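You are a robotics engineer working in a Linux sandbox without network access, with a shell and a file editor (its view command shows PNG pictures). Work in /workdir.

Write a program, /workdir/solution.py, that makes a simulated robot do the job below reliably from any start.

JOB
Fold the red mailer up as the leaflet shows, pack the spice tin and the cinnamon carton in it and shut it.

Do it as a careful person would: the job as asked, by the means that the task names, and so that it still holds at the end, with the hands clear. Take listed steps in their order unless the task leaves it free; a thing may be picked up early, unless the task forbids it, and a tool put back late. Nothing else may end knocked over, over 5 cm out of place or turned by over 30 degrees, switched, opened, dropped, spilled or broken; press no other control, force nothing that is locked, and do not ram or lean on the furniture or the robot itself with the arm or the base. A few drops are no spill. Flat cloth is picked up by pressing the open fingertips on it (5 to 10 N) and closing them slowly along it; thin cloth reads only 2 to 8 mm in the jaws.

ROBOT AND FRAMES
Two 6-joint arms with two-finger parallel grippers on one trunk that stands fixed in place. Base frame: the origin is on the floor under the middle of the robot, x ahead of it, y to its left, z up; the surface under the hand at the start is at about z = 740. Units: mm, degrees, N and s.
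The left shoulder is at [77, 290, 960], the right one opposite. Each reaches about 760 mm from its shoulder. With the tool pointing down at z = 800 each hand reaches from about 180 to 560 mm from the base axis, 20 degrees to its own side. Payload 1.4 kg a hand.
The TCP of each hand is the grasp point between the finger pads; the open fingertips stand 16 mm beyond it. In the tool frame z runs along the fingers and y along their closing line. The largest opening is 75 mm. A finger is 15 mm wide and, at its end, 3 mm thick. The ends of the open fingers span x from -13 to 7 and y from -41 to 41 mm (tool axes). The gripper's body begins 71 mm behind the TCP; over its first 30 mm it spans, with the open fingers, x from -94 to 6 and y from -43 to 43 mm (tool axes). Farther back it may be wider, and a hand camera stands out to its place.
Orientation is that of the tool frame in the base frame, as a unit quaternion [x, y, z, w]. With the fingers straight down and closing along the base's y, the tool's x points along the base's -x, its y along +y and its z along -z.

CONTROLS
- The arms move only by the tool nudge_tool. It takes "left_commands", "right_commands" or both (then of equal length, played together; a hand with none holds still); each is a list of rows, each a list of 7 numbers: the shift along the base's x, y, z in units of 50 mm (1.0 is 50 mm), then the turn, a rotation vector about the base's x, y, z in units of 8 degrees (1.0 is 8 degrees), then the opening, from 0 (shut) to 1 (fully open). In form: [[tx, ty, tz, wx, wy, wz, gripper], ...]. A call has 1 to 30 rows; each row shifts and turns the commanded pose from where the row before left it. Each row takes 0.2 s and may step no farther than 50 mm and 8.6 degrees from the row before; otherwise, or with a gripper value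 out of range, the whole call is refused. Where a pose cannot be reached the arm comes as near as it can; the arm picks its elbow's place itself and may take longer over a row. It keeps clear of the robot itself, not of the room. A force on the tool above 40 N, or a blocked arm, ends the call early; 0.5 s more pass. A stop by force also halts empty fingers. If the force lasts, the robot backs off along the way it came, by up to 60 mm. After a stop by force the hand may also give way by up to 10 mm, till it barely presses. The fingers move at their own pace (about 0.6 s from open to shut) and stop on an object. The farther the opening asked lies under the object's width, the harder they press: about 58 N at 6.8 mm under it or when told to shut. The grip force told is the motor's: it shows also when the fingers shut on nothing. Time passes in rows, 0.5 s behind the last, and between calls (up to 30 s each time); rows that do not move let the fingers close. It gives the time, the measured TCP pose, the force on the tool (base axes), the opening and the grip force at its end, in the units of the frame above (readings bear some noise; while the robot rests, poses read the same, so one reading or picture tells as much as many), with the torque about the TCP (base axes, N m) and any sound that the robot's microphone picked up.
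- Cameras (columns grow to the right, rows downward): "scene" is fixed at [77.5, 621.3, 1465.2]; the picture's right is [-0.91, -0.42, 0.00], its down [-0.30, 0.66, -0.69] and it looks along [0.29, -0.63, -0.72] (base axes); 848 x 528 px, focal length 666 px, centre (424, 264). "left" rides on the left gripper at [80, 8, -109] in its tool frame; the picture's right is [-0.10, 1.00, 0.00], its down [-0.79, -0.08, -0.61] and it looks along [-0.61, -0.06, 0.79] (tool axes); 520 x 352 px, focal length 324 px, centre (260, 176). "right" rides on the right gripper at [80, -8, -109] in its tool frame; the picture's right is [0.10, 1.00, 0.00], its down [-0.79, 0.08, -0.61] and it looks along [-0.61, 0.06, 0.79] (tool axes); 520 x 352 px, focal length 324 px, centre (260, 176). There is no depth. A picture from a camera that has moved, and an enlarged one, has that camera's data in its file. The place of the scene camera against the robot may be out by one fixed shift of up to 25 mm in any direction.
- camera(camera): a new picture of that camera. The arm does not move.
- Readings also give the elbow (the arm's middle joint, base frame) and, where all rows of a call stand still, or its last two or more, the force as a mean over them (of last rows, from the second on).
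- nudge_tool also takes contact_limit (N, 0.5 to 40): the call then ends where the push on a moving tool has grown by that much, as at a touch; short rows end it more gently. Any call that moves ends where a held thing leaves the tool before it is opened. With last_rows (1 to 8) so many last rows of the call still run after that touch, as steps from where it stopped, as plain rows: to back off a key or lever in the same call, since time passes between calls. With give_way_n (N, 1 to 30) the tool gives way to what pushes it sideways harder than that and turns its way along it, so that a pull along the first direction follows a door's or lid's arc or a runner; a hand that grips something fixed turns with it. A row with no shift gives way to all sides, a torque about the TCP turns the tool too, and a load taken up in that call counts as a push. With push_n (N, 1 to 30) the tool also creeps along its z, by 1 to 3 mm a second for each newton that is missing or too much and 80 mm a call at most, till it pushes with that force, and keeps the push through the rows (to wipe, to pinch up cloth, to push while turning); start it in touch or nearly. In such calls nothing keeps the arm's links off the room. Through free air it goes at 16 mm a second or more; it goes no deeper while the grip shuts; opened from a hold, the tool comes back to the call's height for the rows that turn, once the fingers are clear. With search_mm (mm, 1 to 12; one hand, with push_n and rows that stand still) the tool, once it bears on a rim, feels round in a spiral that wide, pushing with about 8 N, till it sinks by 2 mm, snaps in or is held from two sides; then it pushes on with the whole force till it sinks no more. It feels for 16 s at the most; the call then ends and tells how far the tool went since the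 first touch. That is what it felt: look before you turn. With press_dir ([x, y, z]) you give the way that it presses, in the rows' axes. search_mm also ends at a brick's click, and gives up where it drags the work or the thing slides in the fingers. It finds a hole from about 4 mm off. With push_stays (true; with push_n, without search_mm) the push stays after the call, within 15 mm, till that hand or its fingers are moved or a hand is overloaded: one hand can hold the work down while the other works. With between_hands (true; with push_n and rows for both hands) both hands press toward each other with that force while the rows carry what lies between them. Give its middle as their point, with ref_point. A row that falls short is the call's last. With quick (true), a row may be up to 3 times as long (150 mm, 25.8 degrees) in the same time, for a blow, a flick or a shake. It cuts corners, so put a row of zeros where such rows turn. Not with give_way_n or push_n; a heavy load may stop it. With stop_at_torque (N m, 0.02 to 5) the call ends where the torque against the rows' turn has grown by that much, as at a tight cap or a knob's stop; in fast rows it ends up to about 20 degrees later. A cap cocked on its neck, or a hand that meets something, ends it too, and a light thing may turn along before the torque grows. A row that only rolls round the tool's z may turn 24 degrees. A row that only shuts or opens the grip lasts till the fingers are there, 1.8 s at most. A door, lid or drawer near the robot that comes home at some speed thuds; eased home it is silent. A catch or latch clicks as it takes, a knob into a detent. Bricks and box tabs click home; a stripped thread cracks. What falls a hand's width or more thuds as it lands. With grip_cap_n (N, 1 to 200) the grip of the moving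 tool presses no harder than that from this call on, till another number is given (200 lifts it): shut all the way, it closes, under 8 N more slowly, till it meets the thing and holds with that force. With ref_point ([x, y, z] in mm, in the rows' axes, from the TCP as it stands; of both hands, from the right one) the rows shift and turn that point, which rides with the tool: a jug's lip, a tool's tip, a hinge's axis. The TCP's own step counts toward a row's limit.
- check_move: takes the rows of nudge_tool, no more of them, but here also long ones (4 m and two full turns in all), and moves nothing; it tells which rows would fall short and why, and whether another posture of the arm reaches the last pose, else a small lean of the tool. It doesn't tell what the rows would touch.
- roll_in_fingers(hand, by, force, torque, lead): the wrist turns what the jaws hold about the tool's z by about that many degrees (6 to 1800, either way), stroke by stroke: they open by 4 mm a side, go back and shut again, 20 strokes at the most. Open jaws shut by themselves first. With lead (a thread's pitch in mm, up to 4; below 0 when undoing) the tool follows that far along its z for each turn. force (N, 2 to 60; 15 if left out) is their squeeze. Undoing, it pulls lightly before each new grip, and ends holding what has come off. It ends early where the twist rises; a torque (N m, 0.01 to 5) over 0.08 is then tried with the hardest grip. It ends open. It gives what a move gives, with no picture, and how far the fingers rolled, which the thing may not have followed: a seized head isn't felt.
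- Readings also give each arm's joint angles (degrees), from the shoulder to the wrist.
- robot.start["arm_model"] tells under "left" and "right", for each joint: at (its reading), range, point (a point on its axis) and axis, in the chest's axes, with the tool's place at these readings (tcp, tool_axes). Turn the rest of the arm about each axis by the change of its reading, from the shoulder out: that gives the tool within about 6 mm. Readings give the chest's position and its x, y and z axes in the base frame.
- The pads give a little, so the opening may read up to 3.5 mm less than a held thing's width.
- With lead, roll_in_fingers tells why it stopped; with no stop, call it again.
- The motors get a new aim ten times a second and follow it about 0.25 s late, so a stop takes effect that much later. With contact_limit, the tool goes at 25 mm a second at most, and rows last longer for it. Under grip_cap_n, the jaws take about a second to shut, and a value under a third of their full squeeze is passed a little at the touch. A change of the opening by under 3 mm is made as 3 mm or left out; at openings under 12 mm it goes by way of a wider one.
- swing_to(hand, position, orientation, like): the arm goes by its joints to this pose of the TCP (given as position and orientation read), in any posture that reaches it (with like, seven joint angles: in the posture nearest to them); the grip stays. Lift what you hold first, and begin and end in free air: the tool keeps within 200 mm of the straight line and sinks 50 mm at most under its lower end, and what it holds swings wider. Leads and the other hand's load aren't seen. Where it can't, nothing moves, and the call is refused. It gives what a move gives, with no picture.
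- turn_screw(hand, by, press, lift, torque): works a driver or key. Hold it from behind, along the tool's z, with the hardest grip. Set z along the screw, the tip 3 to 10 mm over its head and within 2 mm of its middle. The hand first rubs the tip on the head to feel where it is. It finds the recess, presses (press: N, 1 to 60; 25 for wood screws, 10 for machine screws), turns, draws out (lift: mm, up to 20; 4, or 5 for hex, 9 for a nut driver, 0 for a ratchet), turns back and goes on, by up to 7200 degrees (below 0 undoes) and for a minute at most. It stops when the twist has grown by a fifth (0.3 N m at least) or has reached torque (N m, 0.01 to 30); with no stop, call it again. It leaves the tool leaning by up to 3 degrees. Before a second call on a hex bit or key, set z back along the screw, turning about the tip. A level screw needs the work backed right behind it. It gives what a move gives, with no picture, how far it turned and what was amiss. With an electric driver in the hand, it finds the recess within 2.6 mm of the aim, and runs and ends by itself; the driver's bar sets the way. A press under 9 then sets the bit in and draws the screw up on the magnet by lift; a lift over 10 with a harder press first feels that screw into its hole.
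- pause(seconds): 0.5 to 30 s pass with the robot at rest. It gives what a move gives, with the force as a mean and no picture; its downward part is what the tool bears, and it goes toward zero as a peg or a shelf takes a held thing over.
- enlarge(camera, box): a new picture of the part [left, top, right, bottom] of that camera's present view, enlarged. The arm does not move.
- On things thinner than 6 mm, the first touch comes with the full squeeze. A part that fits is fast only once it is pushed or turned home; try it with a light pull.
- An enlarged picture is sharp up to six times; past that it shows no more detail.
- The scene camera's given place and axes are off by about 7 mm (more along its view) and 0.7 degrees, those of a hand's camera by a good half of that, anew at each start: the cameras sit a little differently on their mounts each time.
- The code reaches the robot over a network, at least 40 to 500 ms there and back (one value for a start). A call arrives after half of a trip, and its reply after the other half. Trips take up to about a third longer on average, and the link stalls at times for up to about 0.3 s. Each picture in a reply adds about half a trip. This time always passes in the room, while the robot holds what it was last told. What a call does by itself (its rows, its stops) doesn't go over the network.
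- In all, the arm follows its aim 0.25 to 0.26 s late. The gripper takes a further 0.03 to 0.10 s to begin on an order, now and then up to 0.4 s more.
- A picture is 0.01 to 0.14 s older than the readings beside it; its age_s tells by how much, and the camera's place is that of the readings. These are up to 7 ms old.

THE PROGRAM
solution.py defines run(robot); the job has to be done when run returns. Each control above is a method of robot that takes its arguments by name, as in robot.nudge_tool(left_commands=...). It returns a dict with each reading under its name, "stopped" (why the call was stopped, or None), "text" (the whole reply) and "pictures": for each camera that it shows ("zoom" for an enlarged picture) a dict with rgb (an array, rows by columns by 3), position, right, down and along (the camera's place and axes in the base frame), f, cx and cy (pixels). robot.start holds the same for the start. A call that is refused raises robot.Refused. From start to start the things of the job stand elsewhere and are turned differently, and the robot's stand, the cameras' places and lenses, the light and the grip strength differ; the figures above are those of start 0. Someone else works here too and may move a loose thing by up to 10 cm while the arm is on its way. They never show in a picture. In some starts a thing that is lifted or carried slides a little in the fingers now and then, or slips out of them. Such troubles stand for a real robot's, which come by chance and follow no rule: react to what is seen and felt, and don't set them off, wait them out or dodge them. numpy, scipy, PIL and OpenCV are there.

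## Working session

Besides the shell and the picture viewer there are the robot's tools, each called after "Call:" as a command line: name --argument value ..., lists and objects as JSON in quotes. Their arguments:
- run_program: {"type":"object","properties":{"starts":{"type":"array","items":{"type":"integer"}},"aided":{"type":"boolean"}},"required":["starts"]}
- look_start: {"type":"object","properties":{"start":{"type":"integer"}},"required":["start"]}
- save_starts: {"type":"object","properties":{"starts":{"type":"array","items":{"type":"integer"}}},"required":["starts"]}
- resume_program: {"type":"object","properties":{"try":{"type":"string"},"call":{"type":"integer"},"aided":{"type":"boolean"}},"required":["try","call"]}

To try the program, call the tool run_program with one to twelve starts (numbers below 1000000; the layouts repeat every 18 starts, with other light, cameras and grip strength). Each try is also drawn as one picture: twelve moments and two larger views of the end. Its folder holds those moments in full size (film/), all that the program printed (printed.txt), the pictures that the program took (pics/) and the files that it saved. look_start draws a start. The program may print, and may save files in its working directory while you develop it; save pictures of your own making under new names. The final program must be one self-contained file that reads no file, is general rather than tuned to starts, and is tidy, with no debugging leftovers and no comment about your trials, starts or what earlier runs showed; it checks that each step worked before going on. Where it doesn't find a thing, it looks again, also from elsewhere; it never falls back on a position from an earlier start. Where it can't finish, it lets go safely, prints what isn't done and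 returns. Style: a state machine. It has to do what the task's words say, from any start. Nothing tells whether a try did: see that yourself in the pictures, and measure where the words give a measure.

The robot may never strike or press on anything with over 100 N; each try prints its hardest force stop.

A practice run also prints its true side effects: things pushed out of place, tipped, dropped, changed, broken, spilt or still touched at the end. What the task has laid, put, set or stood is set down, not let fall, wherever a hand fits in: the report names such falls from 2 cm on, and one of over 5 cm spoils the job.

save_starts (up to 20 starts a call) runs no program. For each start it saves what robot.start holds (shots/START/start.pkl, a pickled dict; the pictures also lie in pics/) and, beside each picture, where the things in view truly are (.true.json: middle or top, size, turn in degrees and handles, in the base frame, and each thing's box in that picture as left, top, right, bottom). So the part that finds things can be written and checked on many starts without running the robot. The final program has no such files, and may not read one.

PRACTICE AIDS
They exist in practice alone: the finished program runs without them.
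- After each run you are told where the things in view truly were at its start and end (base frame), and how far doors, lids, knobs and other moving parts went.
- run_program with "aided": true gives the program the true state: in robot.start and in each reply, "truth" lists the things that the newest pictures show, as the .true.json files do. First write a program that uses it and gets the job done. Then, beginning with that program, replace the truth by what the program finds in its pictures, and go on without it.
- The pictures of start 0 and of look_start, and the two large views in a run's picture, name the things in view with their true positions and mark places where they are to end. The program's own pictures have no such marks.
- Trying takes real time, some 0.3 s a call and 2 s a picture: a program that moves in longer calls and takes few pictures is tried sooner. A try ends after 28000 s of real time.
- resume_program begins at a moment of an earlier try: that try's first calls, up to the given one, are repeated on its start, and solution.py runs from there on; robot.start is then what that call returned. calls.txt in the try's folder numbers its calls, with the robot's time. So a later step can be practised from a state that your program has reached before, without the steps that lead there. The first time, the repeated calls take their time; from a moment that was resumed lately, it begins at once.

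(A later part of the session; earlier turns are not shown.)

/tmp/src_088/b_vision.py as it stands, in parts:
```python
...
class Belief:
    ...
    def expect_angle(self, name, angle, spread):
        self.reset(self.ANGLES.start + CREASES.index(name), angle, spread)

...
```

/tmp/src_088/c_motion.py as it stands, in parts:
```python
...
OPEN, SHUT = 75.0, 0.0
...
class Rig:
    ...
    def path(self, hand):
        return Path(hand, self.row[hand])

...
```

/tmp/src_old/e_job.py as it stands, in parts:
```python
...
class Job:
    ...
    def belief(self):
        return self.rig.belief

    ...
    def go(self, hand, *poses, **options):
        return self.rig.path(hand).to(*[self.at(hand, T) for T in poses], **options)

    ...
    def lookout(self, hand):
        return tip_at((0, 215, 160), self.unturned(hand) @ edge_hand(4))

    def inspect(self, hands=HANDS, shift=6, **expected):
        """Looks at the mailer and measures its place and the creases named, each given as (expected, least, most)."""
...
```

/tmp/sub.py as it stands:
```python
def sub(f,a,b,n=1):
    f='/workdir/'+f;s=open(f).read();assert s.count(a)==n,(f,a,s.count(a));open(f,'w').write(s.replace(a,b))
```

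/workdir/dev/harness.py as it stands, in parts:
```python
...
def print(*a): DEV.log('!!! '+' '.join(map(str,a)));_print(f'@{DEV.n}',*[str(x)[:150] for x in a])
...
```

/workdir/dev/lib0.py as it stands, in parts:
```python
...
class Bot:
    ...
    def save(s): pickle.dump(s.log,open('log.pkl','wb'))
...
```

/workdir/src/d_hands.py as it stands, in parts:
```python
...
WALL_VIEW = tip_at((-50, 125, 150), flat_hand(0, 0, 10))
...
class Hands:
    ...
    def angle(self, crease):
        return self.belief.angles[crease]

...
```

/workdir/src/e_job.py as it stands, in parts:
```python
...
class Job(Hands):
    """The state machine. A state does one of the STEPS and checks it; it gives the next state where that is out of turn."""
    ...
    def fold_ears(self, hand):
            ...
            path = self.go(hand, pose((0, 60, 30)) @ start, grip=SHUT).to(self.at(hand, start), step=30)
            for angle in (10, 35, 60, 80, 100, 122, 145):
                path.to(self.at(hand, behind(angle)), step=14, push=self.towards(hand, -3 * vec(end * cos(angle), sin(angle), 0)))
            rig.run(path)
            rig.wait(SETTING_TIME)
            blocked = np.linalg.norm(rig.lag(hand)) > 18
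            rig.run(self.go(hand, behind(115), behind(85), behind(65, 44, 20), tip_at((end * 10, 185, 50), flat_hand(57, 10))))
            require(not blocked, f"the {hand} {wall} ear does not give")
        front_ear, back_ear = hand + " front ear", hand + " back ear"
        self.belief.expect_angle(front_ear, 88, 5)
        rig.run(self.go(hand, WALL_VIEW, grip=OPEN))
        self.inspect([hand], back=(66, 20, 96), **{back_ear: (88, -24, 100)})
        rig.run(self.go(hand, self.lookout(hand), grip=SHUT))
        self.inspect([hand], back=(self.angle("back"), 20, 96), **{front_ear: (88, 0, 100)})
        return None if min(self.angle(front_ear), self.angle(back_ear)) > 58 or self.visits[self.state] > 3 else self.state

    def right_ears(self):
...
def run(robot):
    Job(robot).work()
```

```bash
cd /workdir && cat src/a_geometry.py src/c_motion.py; cat dev/build.py
```

```text
import copy
import re
from collections import Counter

import cv2
import numpy as np
from scipy.optimize import least_squares
from scipy.spatial.transform import Rotation

# ---------------------------------------------------------------- geometry (mm, degrees)

X, Y, Z = np.eye(3)
TABLE = 740.0
HANDS = ("left", "right")
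SIGN = {"left": 1, "right": -1}
OTHER = {"left": "right", "right": "left"}


def vec(*values):
    return np.array(values, float)


def unit(v):
    return np.asarray(v, float) / np.linalg.norm(v)


def sin(degrees):
    return np.sin(np.radians(degrees))


def cos(degrees):
    return np.cos(np.radians(degrees))


def rot(axis, degrees):
    return cv2.Rodrigues(np.asarray(axis, float) * np.radians(degrees))[0]


def turn_between(a, b):
    """Rotation vector, in degrees, that turns pose a into pose b."""
    return Rotation.from_matrix(b[:3, :3] @ a[:3, :3].T).as_rotvec(degrees=True)


def pose(position=(0, 0, 0), rotation=np.eye(3)):
    T = np.eye(4)
    T[:3, :3], T[:3, 3] = rotation, position
    return T


def inv(T):
    return pose(-T[:3, 3] @ T[:3, :3], T[:3, :3].T)


def apply(T, points):
    return np.asarray(points, float) @ T[:3, :3].T + T[:3, 3]


def about(point, axis, degrees):
    R = rot(axis, degrees)
    return pose(point - R @ point, R)


def twist(six):
    return pose(six[:3], rot(six[3:], 1.0))


def frame(z, x):
    z = unit(z)
    x = unit(x - z * np.dot(x, z))
    return np.column_stack([x, np.cross(z, x), z])


def blend(a, b, share):
    return pose(a[:3, 3] + share * (b[:3, 3] - a[:3, 3]), rot(turn_between(a, b), share) @ a[:3, :3])


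DOWN = frame(-Z, -X)

# ---------------------------------------------------------------- the arms

JOINT_LOW = vec(-148, -88, 2, -88, 2, -118)
JOINT_HIGH = vec(173, 118, 175, 88, 178, 118)
UPPER_ARM, FOREARM, WRIST_LINK = 264.0, 252.24, 73.9


def arm_posture(hand, T):
    """For a tool pose: the room left to the nearest limit, and a point on and the axis of each joint."""
    mirror = vec(1, SIGN[hand], 1)
    x, z = T[:3, 0] * mirror, T[:3, 2] * mirror
    base = vec(60, 300, 960)
    wrist = T[:3, 3] * mirror - 166.5 * z - 44 * x
    out = unit((wrist - base) * vec(1, 1, 0))
    across = vec(-out[1], out[0], 0)
    link = unit(z - (z @ across) * across)
    normal = np.cross(link, across)
    shoulder, fore_end = base + 20 * out, wrist - WRIST_LINK * link
    r, h = (fore_end - shoulder) @ out, (fore_end - shoulder)[2]
    bend = np.arccos(np.clip((r * r + h * h - UPPER_ARM ** 2 - FOREARM ** 2) / (2 * UPPER_ARM * FOREARM), -1, 1))
    lift = np.arctan2(r, h) - np.arctan2(FOREARM * np.sin(bend), UPPER_ARM + FOREARM * np.cos(bend))
    elbow = shoulder + UPPER_ARM * (np.sin(lift) * out + np.cos(lift) * Z)
    pitch = np.arctan2(link @ out, link[2]) % (2 * np.pi)
    bend += np.radians(13.76)
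    angles = np.degrees([-np.arctan2(out[1], out[0]), lift, bend, pitch - lift - bend,
                         np.arccos(-z @ across), np.arctan2(np.cross(normal, x) @ z, -normal @ x)])
    spare = min((angles - JOINT_LOW).min(), (JOINT_HIGH - angles).min(), (505 - np.hypot(r, h)) / 2)
    points = np.array([base, shoulder, elbow, fore_end, wrist, wrist]) * mirror
    axes = np.array([-Z, across, across, across, normal, -z]) * mirror * SIGN[hand]
    return spare, points, axes, angles


HULL = np.array([(x, side * y, z) for side in (1, -1)
                 for x, y, z in ((110, 20, -103), (110, 20, -131), (-94, 43, -54), (-94, 43, -101),
                                 (6, 43, -71), (-74, 25, -195), (-14, 25, -195))])
TRUNK_FRONT, TRUNK_TOP = 158.0, 884.0


def room(hand, T):
    """How far a tool pose keeps from the arm's limits (degrees) and from the trunk's plate (2 mm to a degree)."""
    hull = apply(T, HULL)
    return min(arm_posture(hand, T)[0], np.maximum(hull[:, 0] - TRUNK_FRONT, hull[:, 2] - TRUNK_TOP).min() / 2)


# ---------------------------------------------------------------- the mailer
# Its frame lies on the table under the middle of the floor: u toward the lid, v to the left.

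CARD = 2.8
HALF_DEPTH, HALF_WIDTH, HEIGHT, LID = 59.0, 98.3, 65.0, 114.5


def mirrored(half):
    return half + [(u, -v) for u, v in half[::-1] if v]


def blank_panels():
    """name: (parent, a point of its crease, its direction away from the crease, its outline), all when flat."""
    panels = {
        "floor": (None, (0, 0), (0, 0), mirrored([(59, 98.3), (-59, 98.3)])),
        "front": ("floor", (-59, 0), (-1, 0), mirrored([(-59, 95.5), (-124, 95.5), (-124, 10), (-117, 7), (-114, 0)])),
        "back": ("floor", (59, 0), (1, 0), mirrored([(124, 95.5), (59, 95.5)])),
        "lid": ("back", (124, 0), (1, 0), mirrored([(238.5, 87.8), (124, 87.8)])),
        "tuck": ("lid", (238.5, 0), (1, 0),
                 mirrored([(296.5, 59), (294.7, 68.2), (289.5, 76), (281.7, 81.2), (272.5, 83), (238.5, 83)])),
    }
    ear = [(121.3, 95), (119.3, 125.5), (106, 150.2), (65.3, 150.2), (62, 146.7), (62, 95)]
    wing = [(231.3, 87), (211.8, 143.3), (174.5, 143.3), (160, 134.5), (148.7, 124.8), (138.5, 114.5),
            (131, 105), (127.5, 96), (127.5, 87)]
    for side, s in SIGN.items():
        for name, parent, v, outline in (
                ("front ear", "front", 95, [(-u, v) for u, v in ear]),
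                ("back ear", "back", 95, ear),
                ("wing", "lid", 87, wing),
                ("outer", "floor", 98.3, [(60.2, 98.3), (60.2, 163.4), (-60.2, 163.4), (-60.2, 98.3)]),
                ("top", side + " outer", 163.4, [(56, 163.4), (56, 170.2), (-56, 170.2), (-56, 163.4)]),
                ("inner", side + " top", 170.2, [(56, 170.2), (52.7, 233.3), (-52.7, 233.3), (-56, 170.2)])):
            panels[f"{side} {name}"] = (parent, (0, s * v), (0, s), [(a, s * b) for a, b in outline])
    return {name: (parent, vec(*crease, CARD / 2), vec(*away, 0), np.array(outline, float))
            for name, (parent, crease, away, outline) in panels.items()}


PANELS = blank_panels()
CREASES = [name for name in PANELS if name != "floor"]
CREASE_AXIS = {name: np.cross(PANELS[name][2], Z) for name in CREASES}


def panel_poses(angles):
    """Where each panel's flat coordinates lie in the mailer's frame when it is folded by these angles."""
    poses = {"floor": np.eye(4)}
    for name in CREASES:
        parent, crease = PANELS[name][:2]
        poses[name] = poses[parent] @ about(crease, CREASE_AXIS[name], angles.get(name, 0.0))
    return poses


def slab(outline, low, high):
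    return np.array([[(u, v, z) for u, v in outline] for z in (low, high)], float)


SLABS = {name: slab(panel[3], 0, CARD) for name, panel in PANELS.items()}


# ---------------------------------------------------------------- moving the arms

class Snag(Exception):
    """A step did not go as planned."""


def require(condition, otherwise):
    if not condition:
        raise Snag(otherwise)


STIFFNESS = vec(80, 80, 80, 20, 15, 10)
FRICTION = vec(0.12, 0.5, 0.4, 0.2, 0.28, 0.2)
OPEN, SHUT = 75.0, 0.0
TIP = vec(2, 0, 16)


def row_size(a, b):
    return vec(np.linalg.norm(b[:3, 3] - a[:3, 3]), np.linalg.norm(turn_between(a, b)))


class Path:
    """Rows for one hand: the true pose wanted, the opening, and the force that the fingertips are to exert."""

    def __init__(self, hand, last, rows=()):
        self.hand, self.last, self.rows = hand, last, list(rows)

    def to(self, *poses, step=42, turn=7.5, grip=None, push=(0, 0, 0)):
        for goal in poses:
            start, opening, force = self.last
            count = int(np.ceil(max(*row_size(start, goal) / (step, turn), np.linalg.norm(force - push) / 4, 1)))
            self.rows += [(blend(start, goal, share), opening if grip is None else grip, force + share * (push - force))
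                          for share in np.arange(1, count + 1) / count]
            self.last = self.rows[-1]
        return self

    def stay(self, seconds, grip=None):
        self.last = (self.last[0], self.last[1] if grip is None else grip, self.last[2])
        self.rows += [self.last] * int(round(seconds / 0.2))
        return self


class Rig:
    """The two arms and their cameras, driven in true poses."""

    def __init__(self, robot):
        self.robot, self.reading = robot, dict(robot.start)
        self.belief = Belief({hand: inv(self.read(hand)) @ self.view(hand).told for hand in HANDS})
        self.aim, self.row, self.sense, self.clicks = {}, {}, {}, 0
        for hand in HANDS:
            self.restart(hand, self.width(hand))

    def restart(self, hand, opening):
        """Takes the motors' aim to be where the hand stands, as it is at the start and after a stop."""
        self.aim[hand], self.sense[hand] = self.read(hand), np.zeros(6)
        self.relax(hand, opening)

    def relax(self, hand, opening):
        """Lets the next path begin where the hand stands, with no force."""
        self.row[hand] = (self.tool(hand), opening, np.zeros(3))

    def call(self, control, **arguments):
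        reply = getattr(self.robot, control)(**arguments)
        self.clicks += str(reply.get("heard")).count("click")
        self.reading.update(reply)
        return reply

    def read(self, hand):
        return pose(self.reading[hand + "_position"], Rotation.from_quat(self.reading[hand + "_orientation"]).as_matrix())

    def tool(self, hand):
        return self.belief.true_tool(hand, self.read(hand))

    def width(self, hand):
        return self.reading[hand + "_gripper_width"]

    def lag(self, hand):
        """From where the fingertips are to where they should be."""
        return apply(self.row[hand][0], TIP) - apply(self.tool(hand), TIP)

    def view(self, camera):
        return View(camera, self.reading["pictures"][camera])

    def true_up(self, hand):
        """In free air a hand stands where it is told to, so a clear miss is an error in what its aim is taken to be."""
        read, wanted, aim = self.read(hand), self.belief.reading_for(hand, self.row[hand][0]), self.aim[hand]
        if (row_size(read, wanted) > (4.5, 1.5)).any():
            self.aim[hand] = blend(aim, pose((aim + read - wanted)[:3, 3], read[:3, :3] @ wanted[:3, :3].T @ aim[:3, :3]), 0.8)

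    def look(self, camera):
        self.call("camera", camera=camera)
        if camera in HANDS:
            self.true_up(camera)
        view = self.view(camera)
        self.belief.aim_view(view)
        return view

    def path(self, hand):
        return Path(hand, self.row[hand])

    def aims(self, hand, rows):
        """The motors' aims for these rows: offset so that the soft joints overcome their friction and exert the force."""
        aims, sense = [], self.sense[hand]
        before = arm_posture(hand, self.belief.reading_for(hand, self.row[hand][0]))[3]
        for goal, _, force in rows:
            aim = self.belief.reading_for(hand, goal)
            _, points, axes, angles = arm_posture(hand, aim)
            sense, before = np.clip(sense + (angles - before) / 0.35, -1, 1), angles
            torques = (axes * np.cross(apply(aim, TIP) - points, force)).sum(1) / 1000
            for point, axis, offset in reversed(list(zip(points, axes, np.degrees(torques / STIFFNESS) + FRICTION * sense))):
                aim = about(point, axis, offset) @ aim
            if arm_posture(hand, aim)[0] < -7:
                raise Snag(f"the {hand} hand cannot reach {np.round(goal[:3, 3])}")
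            aims.append((aim, sense))
        return aims

    def steps(self, rows):
        """The rows cut into steps that nudge_tool takes: for each the number of its row and the aims at its end."""
        plans = {hand: self.aims(hand, rows[hand]) for hand in rows}
        steps, before = [], dict(self.aim)
        for number in range(len(next(iter(rows.values())))):
            aims = {hand: plans[hand][number][0] for hand in rows}
            parts = 1 + int(max(np.max(row_size(before[hand], aims[hand]) / (49.5, 8.5)) for hand in rows))
            steps += [(number, {hand: blend(before[hand], aims[hand], part / parts) for hand in rows})
                      for part in range(1, parts + 1)]
            before = aims
        return steps, plans

    def send(self, steps, rows, options):
        """One call of nudge_tool. Gives its reply, and how many of the steps it began."""
        before, commands = dict(self.aim), {hand: [] for hand in rows}
        for number, aims in steps:
            for hand, aim in aims.items():
                commands[hand].append([*(aim - before[hand])[:3, 3] / 50, *turn_between(before[hand], aim) / 8,
                                       rows[hand][number][1] / OPEN])
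            before = aims
        reply = self.call("nudge_tool", **{hand + "_commands": np.array(commands[hand]).tolist() for hand in rows}, **options)
        short = {hand: str(reply[key]) for key in reply for hand in rows if key.startswith(hand + " hand out of reach")}
        row = re.search(r"row (\d+)", reply["stopped"] or "".join(short.values()))
        count = min(int(row[1]), len(steps)) if row else len(steps)
        before = steps[count - 2][1] if count > 1 else dict(self.aim)
        number, aims = steps[count - 1]
        self.aim.update(aims)
        self.row.update({hand: rows[hand][number] for hand in rows})
        for hand, text in short.items():
            missing = vec(*re.search(r"short by ([\d.]+) mm and ([\d.]+) deg", text).groups())
            shares = 1 - np.minimum(missing / (row_size(before[hand], aims[hand]) + 1e-6), 1)
            self.aim[hand] = pose(blend(before[hand], aims[hand], shares[0])[:3, 3], blend(before[hand], aims[hand], shares[1])[:3, :3])
            goal = [aims[hand] for row, aims in steps if row == number][-1]
            if (row_size(self.aim[hand], goal) > (16, 10)).any():
                raise Snag(f"the {hand} hand falls short: {text}")
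        return reply, count

    def run(self, *paths, carrying=False, **options):
        """Plays the paths together. Card that springs out of the jaws is no reason to stop; a lost load is."""
        length = max(len(path.rows) for path in paths)
        rows = {path.hand: path.rows + [path.last] * (length - len(path.rows)) for path in paths}
        while length:
            steps, plans = self.steps(rows)
            reply, count = self.send(steps[:30], rows, options)
            done = steps[count - 1][0] + 1
            self.sense.update({hand: plans[hand][done - 1][1] for hand in rows})
            if count < len(steps) and count == 30:
                done = steps[count][0]
            if reply["stopped"]:
                done -= 1
                rows = {hand: rows.get(hand, [self.row[hand]] * length) for hand in HANDS}
                for hand in HANDS:
                    self.restart(hand, self.row[hand][1])
                if carrying or "held thing" not in reply["stopped"]:
                    raise Snag(f"a move ended early: {reply['stopped']}")
            rows, length = {hand: rest[done:] for hand, rest in rows.items()}, length - done

    def try_run(self, path, **options):
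        """Plays a path that may well end early; the other hand then takes up its hold again."""
        hold = self.path(OTHER[path.hand]).stay(0.2)
        try:
            self.run(path, **options)
        except Snag:
            self.run(hold)

    def wait(self, seconds):
        self.call("pause", seconds=seconds)
"""build.py [extra.py ...] [--resume RUN CALL] [--begin STATE] [--stop a,b] [--final]"""
import sys,glob,pickle,base64,zlib
a=sys.argv[1:]
def opt(n,k):
    if n not in a: return None
    i=a.index(n);v=a[i+1:i+1+k];del a[i:i+1+k];return v
res,beg,stop,final=opt('--resume',2),opt('--begin',1),opt('--stop',1),opt('--final',0)
src=''.join(open(f).read() for f in sorted(glob.glob('src/*.py')))
if final is None:
    R=None
    if res:
        run=sorted(glob.glob('runs/%s*'%res[0]))[-1];R=base64.b64encode(zlib.compress(pickle.load(open(run+'/snaps.pkl','rb'))[int(res[1])])).decode();print(run)
    src+='\nRESUME=%r\nBEGIN=%r\nSTOP=%r\n'%(R,beg and beg[0],stop[0].split(',') if stop else [])+open('dev/harness.py').read()+''.join('\n'+open('dev/'+f).read() for f in a)
compile(src,'solution.py','exec');open('solution.py','w').write(src)
```

```bash
cd /workdir && ls runs | tail -5 && ls runs/090*/ | head -60 && cat dev/harness.py && cat dev/tr.sh && dev/tr.sh last 1 200 170 | head -80
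```

```text
089_start94
089_start95
089_start96
089_start99
090_start107
calls.txt
film
film.png
fit_085_left.jpg
fit_085_right.jpg
fit_095_left.jpg
fit_095_right.jpg
fit_103_left.jpg
fit_103_right.jpg
fit_106_left.jpg
fit_120_left.jpg
fit_129_right.jpg
fit_138_right.jpg
fit_140_right.jpg
fit_152_left.jpg
fit_154_left.jpg
fit_160_left.jpg
fit_162_left.jpg
fit_168_left.jpg
fit_170_left.jpg
fit_176_left.jpg
fit_178_left.jpg
fit_182_left.jpg
pics
printed.txt
snaps.pkl
solution.py
trace.txt
import pickle,base64,zlib,traceback
np.set_printoptions(precision=1,suppress=True,linewidth=200)
class Dev:
    """wraps the robot: counts calls, keeps truth, writes trace"""
    def __init__(s,robot):
        s.robot=robot;s.start=robot.start;s.Refused=robot.Refused;s.n=0;s.truth={};s.t=open('trace.txt','w');s.snaps={};s.job=None;s.note(robot.start);s.pics=[]
    def note(s,r):
        for t in r.get('truth',[]): s.truth[t['name'].replace('red mailer ','')]=t
    def angles(s):
        if 'red mailer' not in s.truth: return ''
        ab=lambda n:''.join(w[0] for w in n.split()).upper() if ' ' in n else n
        m=s.truth['red mailer']
        return f"[{m['centre'][0]:.0f} {m['centre'][1]:.0f} {m['centre'][2]:.0f} {m['yaw']+90:.0f} t{m['tilt']}] "+s.changed()
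    def changed(s):
        ab=lambda n:''.join(w[0] for w in n.split()).upper() if ' ' in n else n
        out=[];old=s.__dict__.setdefault('shown',{})
        for n,t in sorted(s.truth.items()):
            if 'now' in t and abs(t['now']-old.get(n,0))>1.4: out.append(f"{ab(n)}={t['now']:.0f}");old[n]=t['now']
            if n in('spice tin','cinnamon carton'):
                c=np.r_[t['centre'],t['yaw'],t['tilt']]
                if abs(c-old.get(n,0)).max()>1.5:
                    m=s.truth['red mailer'];q=(c[:3]-(*m['centre'][:2],740))@rot(Z,m['yaw']+90);old[n]=c
                    out.append(f"{n.split()[1]}{c.astype(int)}"+(f"in{q.round().astype(int)}" if abs(q[:2]).max()<120 else ''))
        return ' '.join(out)
    def log(s,t):
        p=s.__dict__.pop('pending',None)
        if p:
            g=s.job.rig;Bi=inv(g.belief.box)
            for h in HANDS: p=p.replace('{LAG'+h+'}','lag%s'%np.round(g.lag(h)@Bi[:3,:3].T).astype(int))
            s.t.write(p+'\n')
        if t and '{LAG' in t: s.pending=t
        elif t: s.t.write(t+'\n')
        s.t.flush()
    def __getattr__(s,name):
        def f(**kw):
            s.log('');r=getattr(s.robot,name)(**kw);s.n+=1;s.note(r);g=s.job.rig;old=g.reading;g.reading={**old,**r};t=f"{s.n:3d} {r.get('time_s',0):5.1f} {caller() if name=='nudge_tool' else name} "
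            Bi=inv(g.belief.box)
            for h in HANDS:
                if h+'_commands' in kw: t+=f"{h[0]}:{np.round(apply(Bi@g.tool(h),TIP)).astype(int)} {'{LAG'+h+'}'} F{np.round(r[h+'_wrist_force']@Bi[:3,:3].T).astype(int)} w{r[h+'_gripper_width']:.0f} "+(f"T{np.round(100*np.array(r[h+'_ft_torque'])@Bi[:3,:3].T).astype(int)} " if caller()=='settle' else '')
            if 'camera' in kw: t+=kw['camera']+' '
            for k,v in r.items():
                if (v is not None) and not(k.startswith(('left_','right_','chest','left joints','right joints')) or k in('time_s','text','pictures','truth','arm_model','taken')): t+=f"<{k[:200 if 'lean' in k else 22]}:{str(v)[:75] if 'reach' not in k else str(v)[:30]+'..'+str(v)[str(v).find('short by'):][:150]}> "
            for w in('click','thud','crack','sound','hear'):
                if w in r.get('text','') and w not in t: i=r['text'].index(w);t+=f"<TEXT {r['text'][max(0,i-30):i+40]!r}> "
            s.log(t+(s.angles() if 'camera' not in kw else ''));g.reading=old
            return r
        return f
    def snap(s,state):
        j=s.job;g=j.rig
        d=dict(job={k:v for k,v in j.__dict__.items() if k not in('rig','step','load')},belief=g.belief.__dict__,aim=g.aim,row=g.row,sense=g.sense,clicks=g.clicks,reading={k:v for k,v in g.reading.items() if k not in('pictures','truth','text')},truth=s.truth,n=s.n,state=state)
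        s.snaps[s.n]=pickle.dumps(d);pickle.dump(s.snaps,open('snaps.pkl','wb'));s.log(f'--- {state} @{s.n}')
import sys
def caller():
    f=sys._getframe(2)
    while f.f_code.co_name in('call','send','run','braced','try_run','carry'): f=f.f_back
    return f.f_code.co_name
_fit=Belief.fit
def fit_dbg(self,view,guess=None):
    DEV.log('')
    r=_fit(self,view,guess);im=np.ascontiguousarray(view.rgb[...,::-1].astype(np.uint8))
    for sl in folded_slabs(self.box,self.angles): cv2.polylines(im,[np.round((np.clip(view.pixel(sl[1]),-2000,2000)-.5)*8).astype(np.int32)],1,(0,255,255),1,cv2.LINE_AA,3)
    cv2.imwrite(f'fit_{DEV.n:03d}_{view.camera}.jpg',im)
    DEV.log(f"    fit {view.camera[0]}{r} {self.place} "+' '.join(f"{''.join(w[0] for w in n.split())}={a:.0f}" for n,a in self.angles.items() if abs(a)>1.5))
    return r
Belief.fit=fit_dbg
def shot(cam='scene',P=(0,0,40),half=170):
    g=DEV.job.rig
    if cam!='scene': return DEV.camera(camera=cam)
    v=View.__new__(View);v.__dict__.update(DEV.job.scene_view);P=apply(g.belief.box,P);u=v.pixel(P);w=half*v.f/((P-v.pose[:3,3])@v.pose[:3,2])
    DEV.enlarge(camera='scene',box=[int(x) for x in(max(0,u[0]-w*1.6),max(0,u[1]-w),min(848,u[0]+w*1.6),min(528,u[1]+w))])
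_true_up=Rig.true_up
def true_up_dbg(self,hand):
    DEV.log('');a=self.aim[hand];_true_up(self,hand)
    if a is not self.aim[hand]: DEV.log(f"    trued {hand} {(self.aim[hand]-a)[:3,3]} {turn_between(a,self.aim[hand])}")
Rig.true_up=true_up_dbg
class Halt(Exception): pass
_sight=Ware.sight
def sight_dbg(self,view,inside=False):
    r=_sight(self,view,inside);DEV.log('');t=DEV.truth.get(self.name)
    DEV.log(f"    sight {self.name[:5]} {view.camera} {r[0]} mis {r[1]:.1f}"+(f" err {r[0][:2]-t['centre'][:2]}" if t and r[0] is not None else ''))
    return r
Ware.sight=sight_dbg
_print=print
def print(*a): DEV.log('!!! '+' '.join(map(str,a)));_print(f'@{DEV.n}',*[str(x)[:150] for x in a])
def run(robot):
    global DEV
    DEV=Dev(robot)
    if RESUME:
        d=pickle.loads(zlib.decompress(base64.b64decode(RESUME)));job=Job.__new__(Job)
        job.__dict__.update(slides=Counter(),snags=0,snagged=False,holder=None,load=None,last_seen={},set_in=set(),visits=dict.fromkeys(STEPS,0),near_edge=d['job'].get('table_edge',200),far_edge=600,creased=True);d['job'].pop('bench',None);job.__dict__.update(d['job']);job.visits=Counter(job.visits);old='snags' not in d['job']
        g=job.rig=Rig.__new__(Rig);g.robot=DEV;g.reading=d['reading'];g.aim,g.row,g.sense=d['aim'],d['row'],d['sense'];g.clicks=d.get('clicks',0);g.belief=Belief.__new__(Belief);g.belief.__dict__.update(d['belief'])
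        DEV.truth=d['truth'];DEV.n=d['n'];job.state=BEGIN or d['state'];job.visits[job.state]=max(job.visits[job.state]-old,0)
    else:
        job=Job(DEV);v=job.rig.view('scene');v.rgb=v.smooth=v.card=None;job.scene_view=v.__dict__
    DEV.job=job
    step=job.step
    def traced():
        DEV.snap(job.state)
        if job.state in STOP or job.visits[job.state]>=MAXV+2*job.state.startswith(('pack','prise','centre')) or job.snags>8: raise Halt
        return step()
    job.step=traced
    try: job.work()
    except Halt: pass
    except Exception: DEV.log(traceback.format_exc());_print(traceback.format_exc().strip().splitlines()[-1][:160], "in", [f.name for f in traceback.extract_tb(sys.exc_info()[2])][3:])
    DEV.log('--- end');again={k:v for k,v in job.visits.items() if v>1+(k in('pack_tin','pack_carton','centre','pack_tight','lay_blank','press_lid'))+(k=='pack_tin')}
    if again: _print('again',again)
MAXV=6
#!/bin/bash
# tr.sh RUN [from-call] [to-call] [width]
cd /workdir; [ "$1" = last ] && r=$(ls -d runs/* | tail -1) || r=$(ls -d runs/$1 runs/$1* 2>/dev/null | head -1)
python3 - $r ${2:-0} ${3:-9999} ${4:-170} <<'P'
import sys,re
r,a,b,w=sys.argv[1],*map(int,sys.argv[2:]);n=0
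for l in open(r+'/trace.txt'):
    m=re.match(r' *(\d+) +[\d.]+ (.*)',l)
    if m: n=int(m[1]);l=f'{n} {m[2]}'
    if not a<=n<=b or re.search(r' camera \w+ *(<.*)?$',l) or l.startswith('  File'): continue
    l=re.sub(r' +',' ',re.sub(r'\[ +','[',l.strip()));l=re.sub(r' [lr](fe|be|o|t|i)=(90|89|91)','',l).replace(' 741 ',' ').replace(' t0]',']');l=re.sub(r'<stops so far[^>]*> ?','',l)
    print(l[:w])
P
78 swing_lid l:[-8 73 0] lag[1 -5 4] F[-5 2 19] w0 r:[167 -175 29] lag[-2 0 -1] F[-4 1 2] w0 [390 7 0] BW=34 carton[441 -566 750 -82 0] RLW=20 tin[311 344 750 3 0]
79 swing_lid l:[-4 74 1] lag[-3 -6 3] F[-2 1 11] w0 r:[20 -53 109] lag[-6 -5 -8] F[6 -1 3] w0 [401 12 6] BW=121 lid=-2 RLW=25 TF=-7
80 pause [401 12 6]
81 leave_lid l:[-6 75 0] lag[-1 -7 4] F[1 2 11] w0 r:[140 -185 86] lag[0 0 -2] F[-3 2 0] w0 [401 11 6] BW=63
82 leave_lid l:[-4 66 65] lag[-2 2 -1] F[3 -1 -2] w0 r:[61 -209 128] lag[-1 -1 2] F[4 -1 -2] w0 [400 11 6] lid=1
83 take_lookouts l:[-2 217 159] lag[2 -2 1] F[-4 1 0] w0 r:[0 -215 160] lag[0 0 0] F[4 1 0] w0 [400 11 6]
fit r134 [414.1 6.2 4. ] b=62 l=2 rbe=3 rw=26
fit l115 [414.7 4.4 4. ] b=62 l=2 rw=26
--- crease_back @85
86 swing_lid l:[-10 187 4] lag[2 -3 2] F[-4 0 23] w75 r:[143 -175 84] lag[-1 0 -4] F[-10 3 2] w0 [400 11 742 6]
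87 swing_lid l:[-9 187 3] lag[1 -3 2] F[-5 0 21] w75 r:[-19 -53 65] lag[14 -5 -2] F[2 -1 5] w0 [400 11 6] BW=137 LBE=-3 lid=11 RBE=-2
88 crease_back l:[-9 188 3] lag[1 -3 2] F[-4 1 21] w75 r:[10 -66 29] lag[0 -6 -1] F[5 1 18] w0 [400 11 6] BW=144 LBE=-14 lid=2 RBE=-14
89 pause [400 11 6] BW=149 LBE=-33 RBE=-31
90 crease_back l:[-10 187 4] lag[2 -2 2] F[0 2 23] w75 r:[17 -70 31] lag[1 -2 3] F[-4 1 4] w0 [400 11 6] BW=146 LBE=-28 RBE=-28
91 leave_lid l:[-10 187 4] lag[2 -2 2] F[-2 3 23] w75 r:[86 -185 51] lag[-1 0 -2] F[-7 3 2] w0 [400 11 742 6] BW=89 LBE=-16 RBE=-14
92 leave_lid l:[-9 184 66] lag[1 0 -1] F[-2 0 -2] w75 r:[60 -210 133] lag[0 0 -3] F[0 -1 -1] w0 [400 11 742 6]
93 take_lookouts l:[1 215 160] lag[-1 0 0] F[-1 1 0] w0 r:[0 -214 160] lag[0 -1 0] F[3 1 0] w0 [400 11 742 6]
fit l119 [412.8 2. 3.6] b=88 l=3 lbe=-15 rbe=-8 rw=24
fit r144 [413.7 3.8 3.7] b=89 lbe=-15 rbe=-13 rw=23
--- lean_back @95
96 take_wing l:[-22 188 3] lag[2 -3 2] F[-4 1 15] w74 r:[37 -150 170] lag[1 0 -1] F[-3 -1 -1] w75 [400 11 742 6] TF=-1
97 take_wing r:[53 -107 134] lag[0 0 -4] F[-1 -1 1] w2 [400 11 742 6] RLW=20
98 lean_back r:[92 -111 119] lag[0 3 -1] F[7 -1 -1] w75 [400 11 742 6] BW=75 RLW=3
99 leave_wing r:[29 -187 152] lag[-1 0 0] F[5 -1 0] w75 [400 11 742 6]
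100 lean_back l:[-20 186 64] lag[0 -1 1] F[1 0 -1] w74 [400 11 742 6]
101 take_lookouts l:[-2 216 158] lag[2 -1 2] F[-2 1 0] w0 r:[-1 -215 163] lag[1 0 -3] F[-5 -2 -1] w0 [400 11 742 6]
fit r131 [414.4 4.5 3.7] b=75 lbe=-15 rbe=-13 rw=3
fit l123 [414.3 3.1 3.7] b=76 lbe=-15 rbe=-13 rw=3
--- raise_front @103
104 scoop_front r:[-21 -57 1] lag[6 2 5] F[-1 -1 19] w0 [400 11 6]
105 prise l:[-96 58 62] lag[3 -2 2] F[1 -1 2] w74 [400 11 6]
fit l92 [418.6 2.5 3.5] b=76 lbe=-15 rbe=-13 rw=3
107 prise l:[-95 58 14] lag[3 -1 1] F[1 1 3] w74 [400 11 6]
108 settle l:[-93 57 4] lag[3 -2 0] F[0 0 4] w74 T[7 15 -2] [400 11 6]
109 settle l:[-93 58 4] lag[3 -3 -3] F[0 2 21] w74 T[-4 53 -17] [400 11 6]
110 settle l:[-93 58 3] lag[3 -3 -1] F[-1 3 16] w74 T[-18 41 -16] [400 11 6]
111 settle l:[-93 58 2] lag[3 -3 0] F[-1 2 16] w74 T[-9 22 -7] [400 11 6]
112 settle l:[-93 58 2] lag[3 -3 1] F[-4 3 15] w74 T[-14 -50 7] [400 11 6]
113 prise l:[-90 59 2] lag[3 -4 1] F[-2 0 22] w63 [400 11 6]
114 prise l:[-86 58 15] lag[3 -3 1] F[-3 0 18] w61 [400 11 6] FW=23
115 prise l:[-95 54 11] lag[6 0 -1] F[0 -1 6] w74 [400 11 6] FW=4
116 prise l:[-90 55 2] lag[3 0 1] F[-6 1 20] w61 [400 11 6]
117 prise l:[-83 53 19] lag[2 2 1] F[-2 -1 17] w61 [400 11 6] FW=35
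118 prise l:[-94 54 14] lag[5 1 -1] F[2 -2 4] w75 [400 11 6] FW=10
119 prise l:[-92 57 62] lag[0 -1 2] F[3 -3 -1] w75 [400 11 6]
fit l89 [418.4 2.4 3.5] f=9 b=76 lbe=-15 rbe=-13 rw=3
121 scoop_front l:[-14 62 78] lag[-10 -4 -8] F[-7 2 2] w75 r:[-30 -53 -1] lag[11 -1 7] F[7 -3 22] w0 [406 12 2] FW=99 RFE=-9
122 scoop_front l:[-14 62 78] lag[-10 -4 -8] F[-8 3 2] w75 r:[-30 -53 -1] lag[11 -1 7] F[7 -2 22] w0 [406 12 2]
123 scoop_front l:[-69 58 26] lag[1 0 0] F[-3 2 2] w66 r:[-25 -53 0] lag[6 -1 5] F[-1 -1 19] w0 [407 12 1] FW=54 RFE=1
124 scoop_front r:[-21 -51 97] lag[3 -3 -1] F[4 0 -2] w0 [407 12 1]
125 raise_front l:[-66 58 22] lag[-1 0 3] F[-1 2 2] w2 [402 12 742 6] FW=70
126 raise_front l:[-47 55 24] lag[-6 3 1] F[0 -1 2] w2 r:[0 -215 163] lag[0 0 -3] F[-6 -1 -1] w0 [404 8 5] FW=103
127 pause [404 8 5]
128 raise_front l:[-55 60 24] lag[-5 -2 2] F[0 0 18] w2 [372 9 742 2] FW=85
fit r101 [388.9 2.6 -0.1] f=86 b=77 lbe=-15 rbe=-13 rw=3
--- right_ears @129
130 fold_ears r:[-30 -75 33] lag[5 -3 -2] F[3 -2 -4] w0 [373 9 742 3] RFE=132
131 fold_ears r:[-42 -63 32] lag[8 -3 -1] F[3 -2 -2] w0 [373 9 742 3] RFE=159
132 pause [373 9 742 3]
133 fold_ears r:[-11 -184 51] lag[1 -1 -1] F[-3 2 -1] w0 [373 9 742 3] RFE=93
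134 fold_ears r:[51 -64 39] lag[-7 -2 -9] F[-2 -2 3] w0 [373 9 742 3] BW=70 RBE=150
135 pause [373 9 742 3]
136 fold_ears r:[12 -186 52] lag[-2 1 -2] F[-4 3 2] w0 [373 9 742 3] RBE=88
137 fold_ears r:[-49 -123 154] lag[-1 -2 -4] F[1 1 1] w75 [373 9 742 3]
fit r135 [389.9 2.8 0.3] f=86 b=70 lbe=-15 rfe=88 rbe=88 rw=3
139 fold_ears r:[-1 -213 162] lag[1 -2 -2] F[-7 -2 -2] w0 [373 9 742 3]
fit r148 [388.1 2.5 0.4] f=86 b=71 lbe=-15 rfe=88 rbe=88 rw=3
--- left_ears @140
141 hold_front r:[-62 -58 26] lag[1 0 0] F[-2 1 2] w2 [373 9 742 3]
142 hold_front r:[-63 -60 24] lag[2 2 1] F[-2 0 21] w2 [373 9 742 3]
143 release_front l:[-63 56 104] lag[-1 0 2] F[-1 1 -2] w40 [373 9 3]
144 fold_ears l:[-31 76 30] lag[7 2 1] F[2 2 -3] w0 [373 9 3] LFE=130
145 fold_ears l:[-43 65 30] lag[9 1 1] F[3 1 -1] w0 [373 9 3] LFE=160
146 pause [373 9 3]
147 fold_ears l:[-11 186 47] lag[1 -1 3] F[-2 -2 0] w0 [373 9 3] LFE=94
148 fold_ears l:[51 66 36] lag[-7 1 -6] F[-4 3 1] w0 [373 9 3] BW=63 LBE=140
149 pause [373 9 3]
150 fold_ears l:[11 186 49] lag[-1 -1 1] F[-3 -2 3] w0 [373 9 3] BW=65 LBE=82
151 fold_ears l:[-51 125 148] lag[1 0 2] F[-4 3 -2] w74 [373 9 3]
fit l146 [391.7 1.1 0.7] f=86 b=65 lfe=88 lbe=88 rfe=88 rw=3Exception ignored on flushing sys.stdout:
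BrokenPipeError: [Errno 32] Broken pipe
```

```bash
cd /workdir && python3 -c "
from PIL import Image
fs=['fit_138_right','fit_140_right','fit_152_left','fit_154_left']
im=Image.new('RGB',(1040,704))
for i,f in enumerate(fs): im.paste(Image.open('runs/090_start107/'+f+'.jpg'),((i%2)*520,(i//2)*352))
im.save('/tmp/v.png')"
```

```text
(no output)
```

View /tmp/v.png

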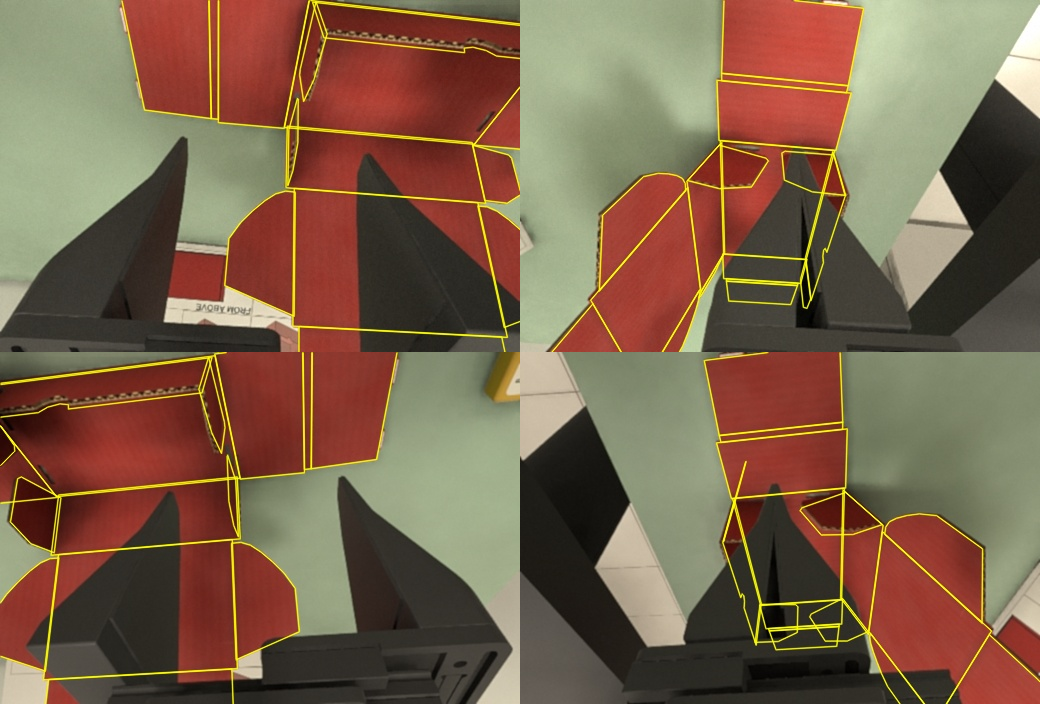

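```bash
cd /workdir && cat /tmp/sub.py && python3 - <<'P'
import sys; sys.path.insert(0,'/tmp')
from sub import sub
sub('src/e_job.py','''        front_ear, back_ear = hand + " front ear", hand + " back ear"
        self.belief.expect_angle(front_ear, 88, 5)
        rig.run(self.go(hand, WALL_VIEW, grip=OPEN))
        self.inspect([hand], back=(66, 20, 96), **{back_ear: (88, -24, 100)})
        rig.run(self.go(hand, self.lookout(hand), grip=SHUT))
        self.inspect([hand], back=(self.angle("back"), 20, 96), **{front_ear: (88, 0, 100)})
        return None if min(self.angle(front_ear), self.angle(back_ear)) > 58 or self.visits[self.state] > 3 else self.state
''','''            self.belief.expect_angle(f"{hand} {wall} ear", 88, 5)
        rig.run(self.go(hand, WALL_VIEW, grip=OPEN))
        self.inspect([hand], back=(66, 20, 96), **{hand + " back ear": (88, -24, 100)})
        folded = self.angle(hand + " back ear") > 58
        rig.run(self.go(hand, self.lookout(hand), grip=SHUT))
        self.inspect([hand], back=(self.angle("back"), 20, 96))
        return None if folded or self.visits[self.state] > 3 else self.state
''')
P
ls runs/089_start107/pics | head -5; ls runs/089_start107 | grep fit | tr '\n' ' '; dev/tr.sh 089_start107 130 200 150 | head -70
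```

```text
def sub(f,a,b,n=1):
    f='/workdir/'+f;s=open(f).read();assert s.count(a)==n,(f,a,s.count(a));open(f,'w').write(s.replace(a,b))
000_left.json
000_left.png
000_right.json
000_right.png
000_scene.json
fit_007_left.jpg fit_007_right.jpg fit_007_scene.jpg fit_010_left.jpg fit_010_right.jpg fit_037_right.jpg fit_054_right.jpg fit_063_left.jpg fit_063_right.jpg fit_070_left.jpg fit_070_right.jpg fit_077_left.jpg fit_077_right.jpg fit_089_left.jpg fit_089_right.jpg fit_089_scene.jpg fit_092_left.jpg fit_092_right.jpg fit_102_left.jpg fit_102_right.jpg fit_112_left.jpg fit_112_right.jpg fit_120_left.jpg fit_120_right.jpg fit_123_left.jpg fit_137_left.jpg fit_152_left.jpg fit_161_right.jpg fit_170_right.jpg fit_182_left.jpg fit_186_left.jpg fit_204_left.jpg fit_204_right.jpg fit_204_scene.jpg fit_207_left.jpg fit_207_right.jpg fit_215_left.jpg fit_223_left.jpg fit_223_right.jpg fit_223_scene.jpg fit_226_left.jpg fit_226_right.jpg fit_234_left.jpg fit_236_left.jpg fit_252_left.jpg fit_256_left.jpg fit_258_left.jpg fit_270_left.jpg fit_274_left.jpg fit_276_left.jpg fit_288_left.jpg fit_292_left.jpg fit_294_left.jpg fit_306_left.jpg 130 prise l:[-91 59 2] lag[2 -4 1] F[-3 2 20] w61 [393 11 4]
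131 prise l:[-81 58 11] lag[-4 -3 4] F[-2 0 16] w48 [393 11 4]
132 prise l:[-95 54 11] lag[4 1 0] F[3 -2 5] w74 [393 11 4]
133 prise l:[-90 55 2] lag[2 0 1] F[-4 1 18] w60 [393 11 4]
134 prise l:[-78 54 15] lag[-4 1 5] F[2 -1 14] w46 [393 11 4] FW=3
135 prise l:[-94 53 13] lag[4 2 0] F[3 -2 6] w74 [393 11 4]
136 prise l:[-93 55 64] lag[0 1 0] F[3 -1 -2] w75 [393 11 4]
fit l80 [411.3 1.3 1.4] f=4 b=76 lbe=-9 rbe=-2 rw=3
138 prise l:[-95 58 13] lag[2 -2 1] F[1 -1 3] w75 [393 11 4]
139 settle l:[-94 57 4] lag[4 -2 -1] F[1 1 4] w75 T[4 15 -6] [393 11 4]
140 settle l:[-94 59 4] lag[4 -4 -4] F[-1 3 20] w74 T[-13 51 -24] [393 11 4]
141 settle l:[-94 58 3] lag[4 -4 -2] F[-2 4 17] w75 T[-12 35 -14] [393 11 4]
142 settle l:[-94 58 2] lag[4 -4 -1] F[-1 2 16] w75 T[-6 40 -12] [393 11 4]
143 settle l:[-94 58 2] lag[3 -4 0] F[-2 1 15] w75 T[-8 -1 -2] [393 11 4]
144 settle l:[-93 59 2] lag[3 -5 1] F[-5 2 14] w74 T[-7 -81 7] [393 11 4]
145 prise l:[-90 60 2] lag[3 -5 1] F[-4 3 22] w63 [393 11 4]
146 prise l:[-86 58 15] lag[2 -4 1] F[-4 0 17] w61 [393 11 4] FW=27
147 prise l:[-95 55 11] lag[6 0 -1] F[2 -2 3] w74 [393 11 4] FW=6
148 prise l:[-90 56 2] lag[3 -2 1] F[-4 2 17] w61 [393 11 4]
149 prise l:[-82 55 19] lag[1 0 1] F[-5 0 17] w61 [394 11 4] FW=36
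150 prise l:[-94 53 14] lag[5 1 0] F[4 -1 5] w75 [394 11 4] FW=10
151 prise l:[-93 56 63] lag[1 1 1] F[4 -2 -2] w75 [394 11 4]
fit l81 [411.8 1.4 1.4] f=10 b=76 lbe=-9 rbe=-2 rw=3
153 scoop_front l:[-10 60 81] lag[-14 -2 -11] F[-5 1 1] w75 r:[-26 -55 -1] lag[8 1 7] F[5 -4 22] w0 [398 13 1] FW=105
154 scoop_front l:[-9 60 81] lag[-14 -2 -11] F[-5 1 1] w75 r:[-26 -55 -1] lag[8 1 7] F[6 -3 22] w0 [398 13 1]
155 scoop_front l:[-70 58 26] lag[2 0 1] F[-3 2 1] w66 r:[-21 -54 0] lag[3 1 5] F[-1 -2 20] w0 [398 13 1] FW=57
156 scoop_front r:[-21 -51 95] lag[3 -2 0] F[0 0 -3] w0 [398 13 1]
157 raise_front l:[-67 59 20] lag[0 -1 5] F[1 1 1] w2 [393 12 742 4] FW=70
158 raise_front l:[-50 56 21] lag[-3 2 4] F[-3 1 2] w2 r:[-2 -216 160] lag[2 1 0] F[-6 -1 -2] w0 [395 8 742 3] FW=103
159 pause [395 8 3]
160 raise_front l:[-62 61 21] lag[1 -3 5] F[1 0 14] w2 [365 9 742 2] FW=86
fit r92 [381.3 2.3 0.1] f=86 b=76 lbe=-9 rbe=-2 rw=3
--- right_ears @161
162 fold_ears r:[-30 -76 31] lag[6 -2 0] F[3 0 -2] w0 [365 9 742 2] RFE=132
163 fold_ears r:[-43 -64 30] lag[9 -2 1] F[3 -1 -3] w0 [365 9 2] RFE=161
164 pause [365 9 2]
165 fold_ears r:[-12 -187 51] lag[2 2 -1] F[-2 1 1] w0 [365 9 2] RFE=94
166 fold_ears r:[51 -66 39] lag[-7 0 -7] F[-3 -4 3] w0 [365 9 2] BW=62 RBE=139
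167 pause [365 9 2]
168 fold_ears r:[11 -186 51] lag[-1 1 -1] F[-3 2 3] w0 [365 9 2] RBE=81
169 fold_ears r:[0 -216 160] lag[0 1 0] F[5 2 1] w0 [365 9 2]
fit r148 [380.7 3.9 0.4] f=86 b=63 lbe=-9 rfe=88 rbe=93 rw=3
--- left_ears @170
171 hold_front r:[-62 -60 25] lag[1 2 1] F[-1 -1 1] w2 [365 9 2]
172 hold_front r:[-63 -62 23] lag[3 4 3] F[-2 -2 19] w2 [365 9 742 2]
173 release_front l:[-58 54 104] lag[2 0 2] F[0 1 -2] w40 [365 9 742 2]
174 fold_ears l:[-31 75 31] lag[7 3 0] F[2 2 -4] w0 [365 9 2] LFE=131
175 fold_ears l:[-42 64 31] lag[8 3 0] F[0 1 0] w0 [365 9 2] LFE=160
176 pause [365 9 2]
177 fold_ears l:[-10 183 48] lag[0 2 2] F[-1 -1 -1] w0 [365 9 2] LFE=93
178 fold_ears l:[54 65 43] lag[-10 1 -11] F[-2 2 3] w0 [365 9 2] BW=78 LBE=23
179 pause [365 9 2]
180 fold_ears l:[9 184 53] lag[1 1 -3] F[-3 -3 2] w0 [365 9 2]
181 fold_ears l:[-1 215 158] lag[1 0 2] F[5 -1 0] w0 [365 9 2]
fit l103 [379.7 1.6 -0.1] f=86 b=77 lfe=84 lbe=88 rfe=88 rbe=93 rw=3
--- left_wall @182
183 prop_back l:[101 83 33] lag[3 2 2] F[5 2 -3] w0 [366 9 2]
184 prop_back l:[6 211 123] lag[2 0 1] F[4 0 0] w0 [364 10 3] BW=86
185 prop_back l:[-1 216 158] lag[1 -1 2] F[6 -1 1] w0 [364 10 3]
fit l105 [378. 1.9 0.8] f=86 b=86 lfe=84 lbe=88 rfe=88 rbe=93 rw=3
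187 lift_flap l:[-27 243 12] lag[5 1 0] F[-1 0 2] w0 r:[-59 -63 30] lag[1 3 3] F[3 2 0] w2 [364 8 757 3 t9] ROW=9
188 lift_flap l:[-25 204 11] lag[3 -1 1] F[0 3 1] w0 [364 7 757 3 t9] LOW=2
189 lift_flap r:[-61 -60 22] lag[3 5 3] F[-4 -5 20] w2 [365 6 2] BW=73 LBE=24 LIW=9 LOW=10 LWT=10 ROW=1
190 lift_flap l:[-26 110 85] lag[4 4 -3] F[1 2 0] w58 [365 6 2] BW=50 LBE=89 LIW=8 LOW=89
191 roll_wall l:[-28 83 73] lag[6 0 2] F[-3 5 5] w58 [365 6 2] BW=51 LBE=94 LFE=99 LIW=20 LOW=91 LWT=24
192 roll_wall l:[-23 77 63] lag[1 -2 -8] F[-4 9 9] w58 [366 6 2] LBE=92 LFE=105 LIW=75 LWT=4
193 roll_wall l:[-24 78 61] lag[2 -1 -22] F[-9 13 25] w48 [366 6 2] BW=53 LFE=93 LIW=88 LWT=1
194 roll_wall l:[-18 80 68] lag[-4 5 -40] F[-8 8 30] w32 [368 4 1] LFE=114 LWT=4
195 roll_wall l:[-3 86 70] lag[-19 9 -46] F[-10 6 29] w0 [373 1 -1] BW=55 LBE=98 LFE=151 LIW=58 LOW=94 LWT=23
196 roll_wall l:[0 85 79] lag[0 0 0] F[1 0 4] w0 <stopped:stopped in row 3 (left hand): the force on the tool passed its limit at 43 > <stopped in row
```

```bash
cd /workdir && ls dev | tr '\n' ' '; cat > dev/x91.py <<'P'
def probe(self):
    hand='left'
    self.rig.run(self.go(hand, WALL_VIEW, grip=OPEN))
    self.inspect([hand], back=(66, 20, 96), **{hand + " back ear": (88, -24, 100)})
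    print('ear', self.angle('left back ear'))
    self.rig.run(self.go(hand, self.lookout(hand), grip=SHUT))
    Job.left_wall=_lw
    return 'left_ears'
_lw=Job.left_wall
Job.left_wall=probe
P
python3 dev/build.py x91.py --resume 089_start107 182 --stop right_wall
```

```text
a1.py a10.py a11.py a2.py a3.py a4.py a5.py a6.py a7.py a8.py a9.py build.py bw.py cl.py e1.py e2.py e3.py e4.py e5.py e6.py ea.py geo0.py hand.py harness.py ld.py lib0.py lp.py mk.py mk2.sh mock.py model.py mont.py pnp.pkl pnp.py pr.py r1.py rect.py sv.py t1.py tk.sh tr.sh w.py ws.py x1.py x10.py x11.py x12.py x13.py x14.py x2.py x3.py x4.py x5.py x6.py x7.py x8.py x9.py runs/089_start107
```

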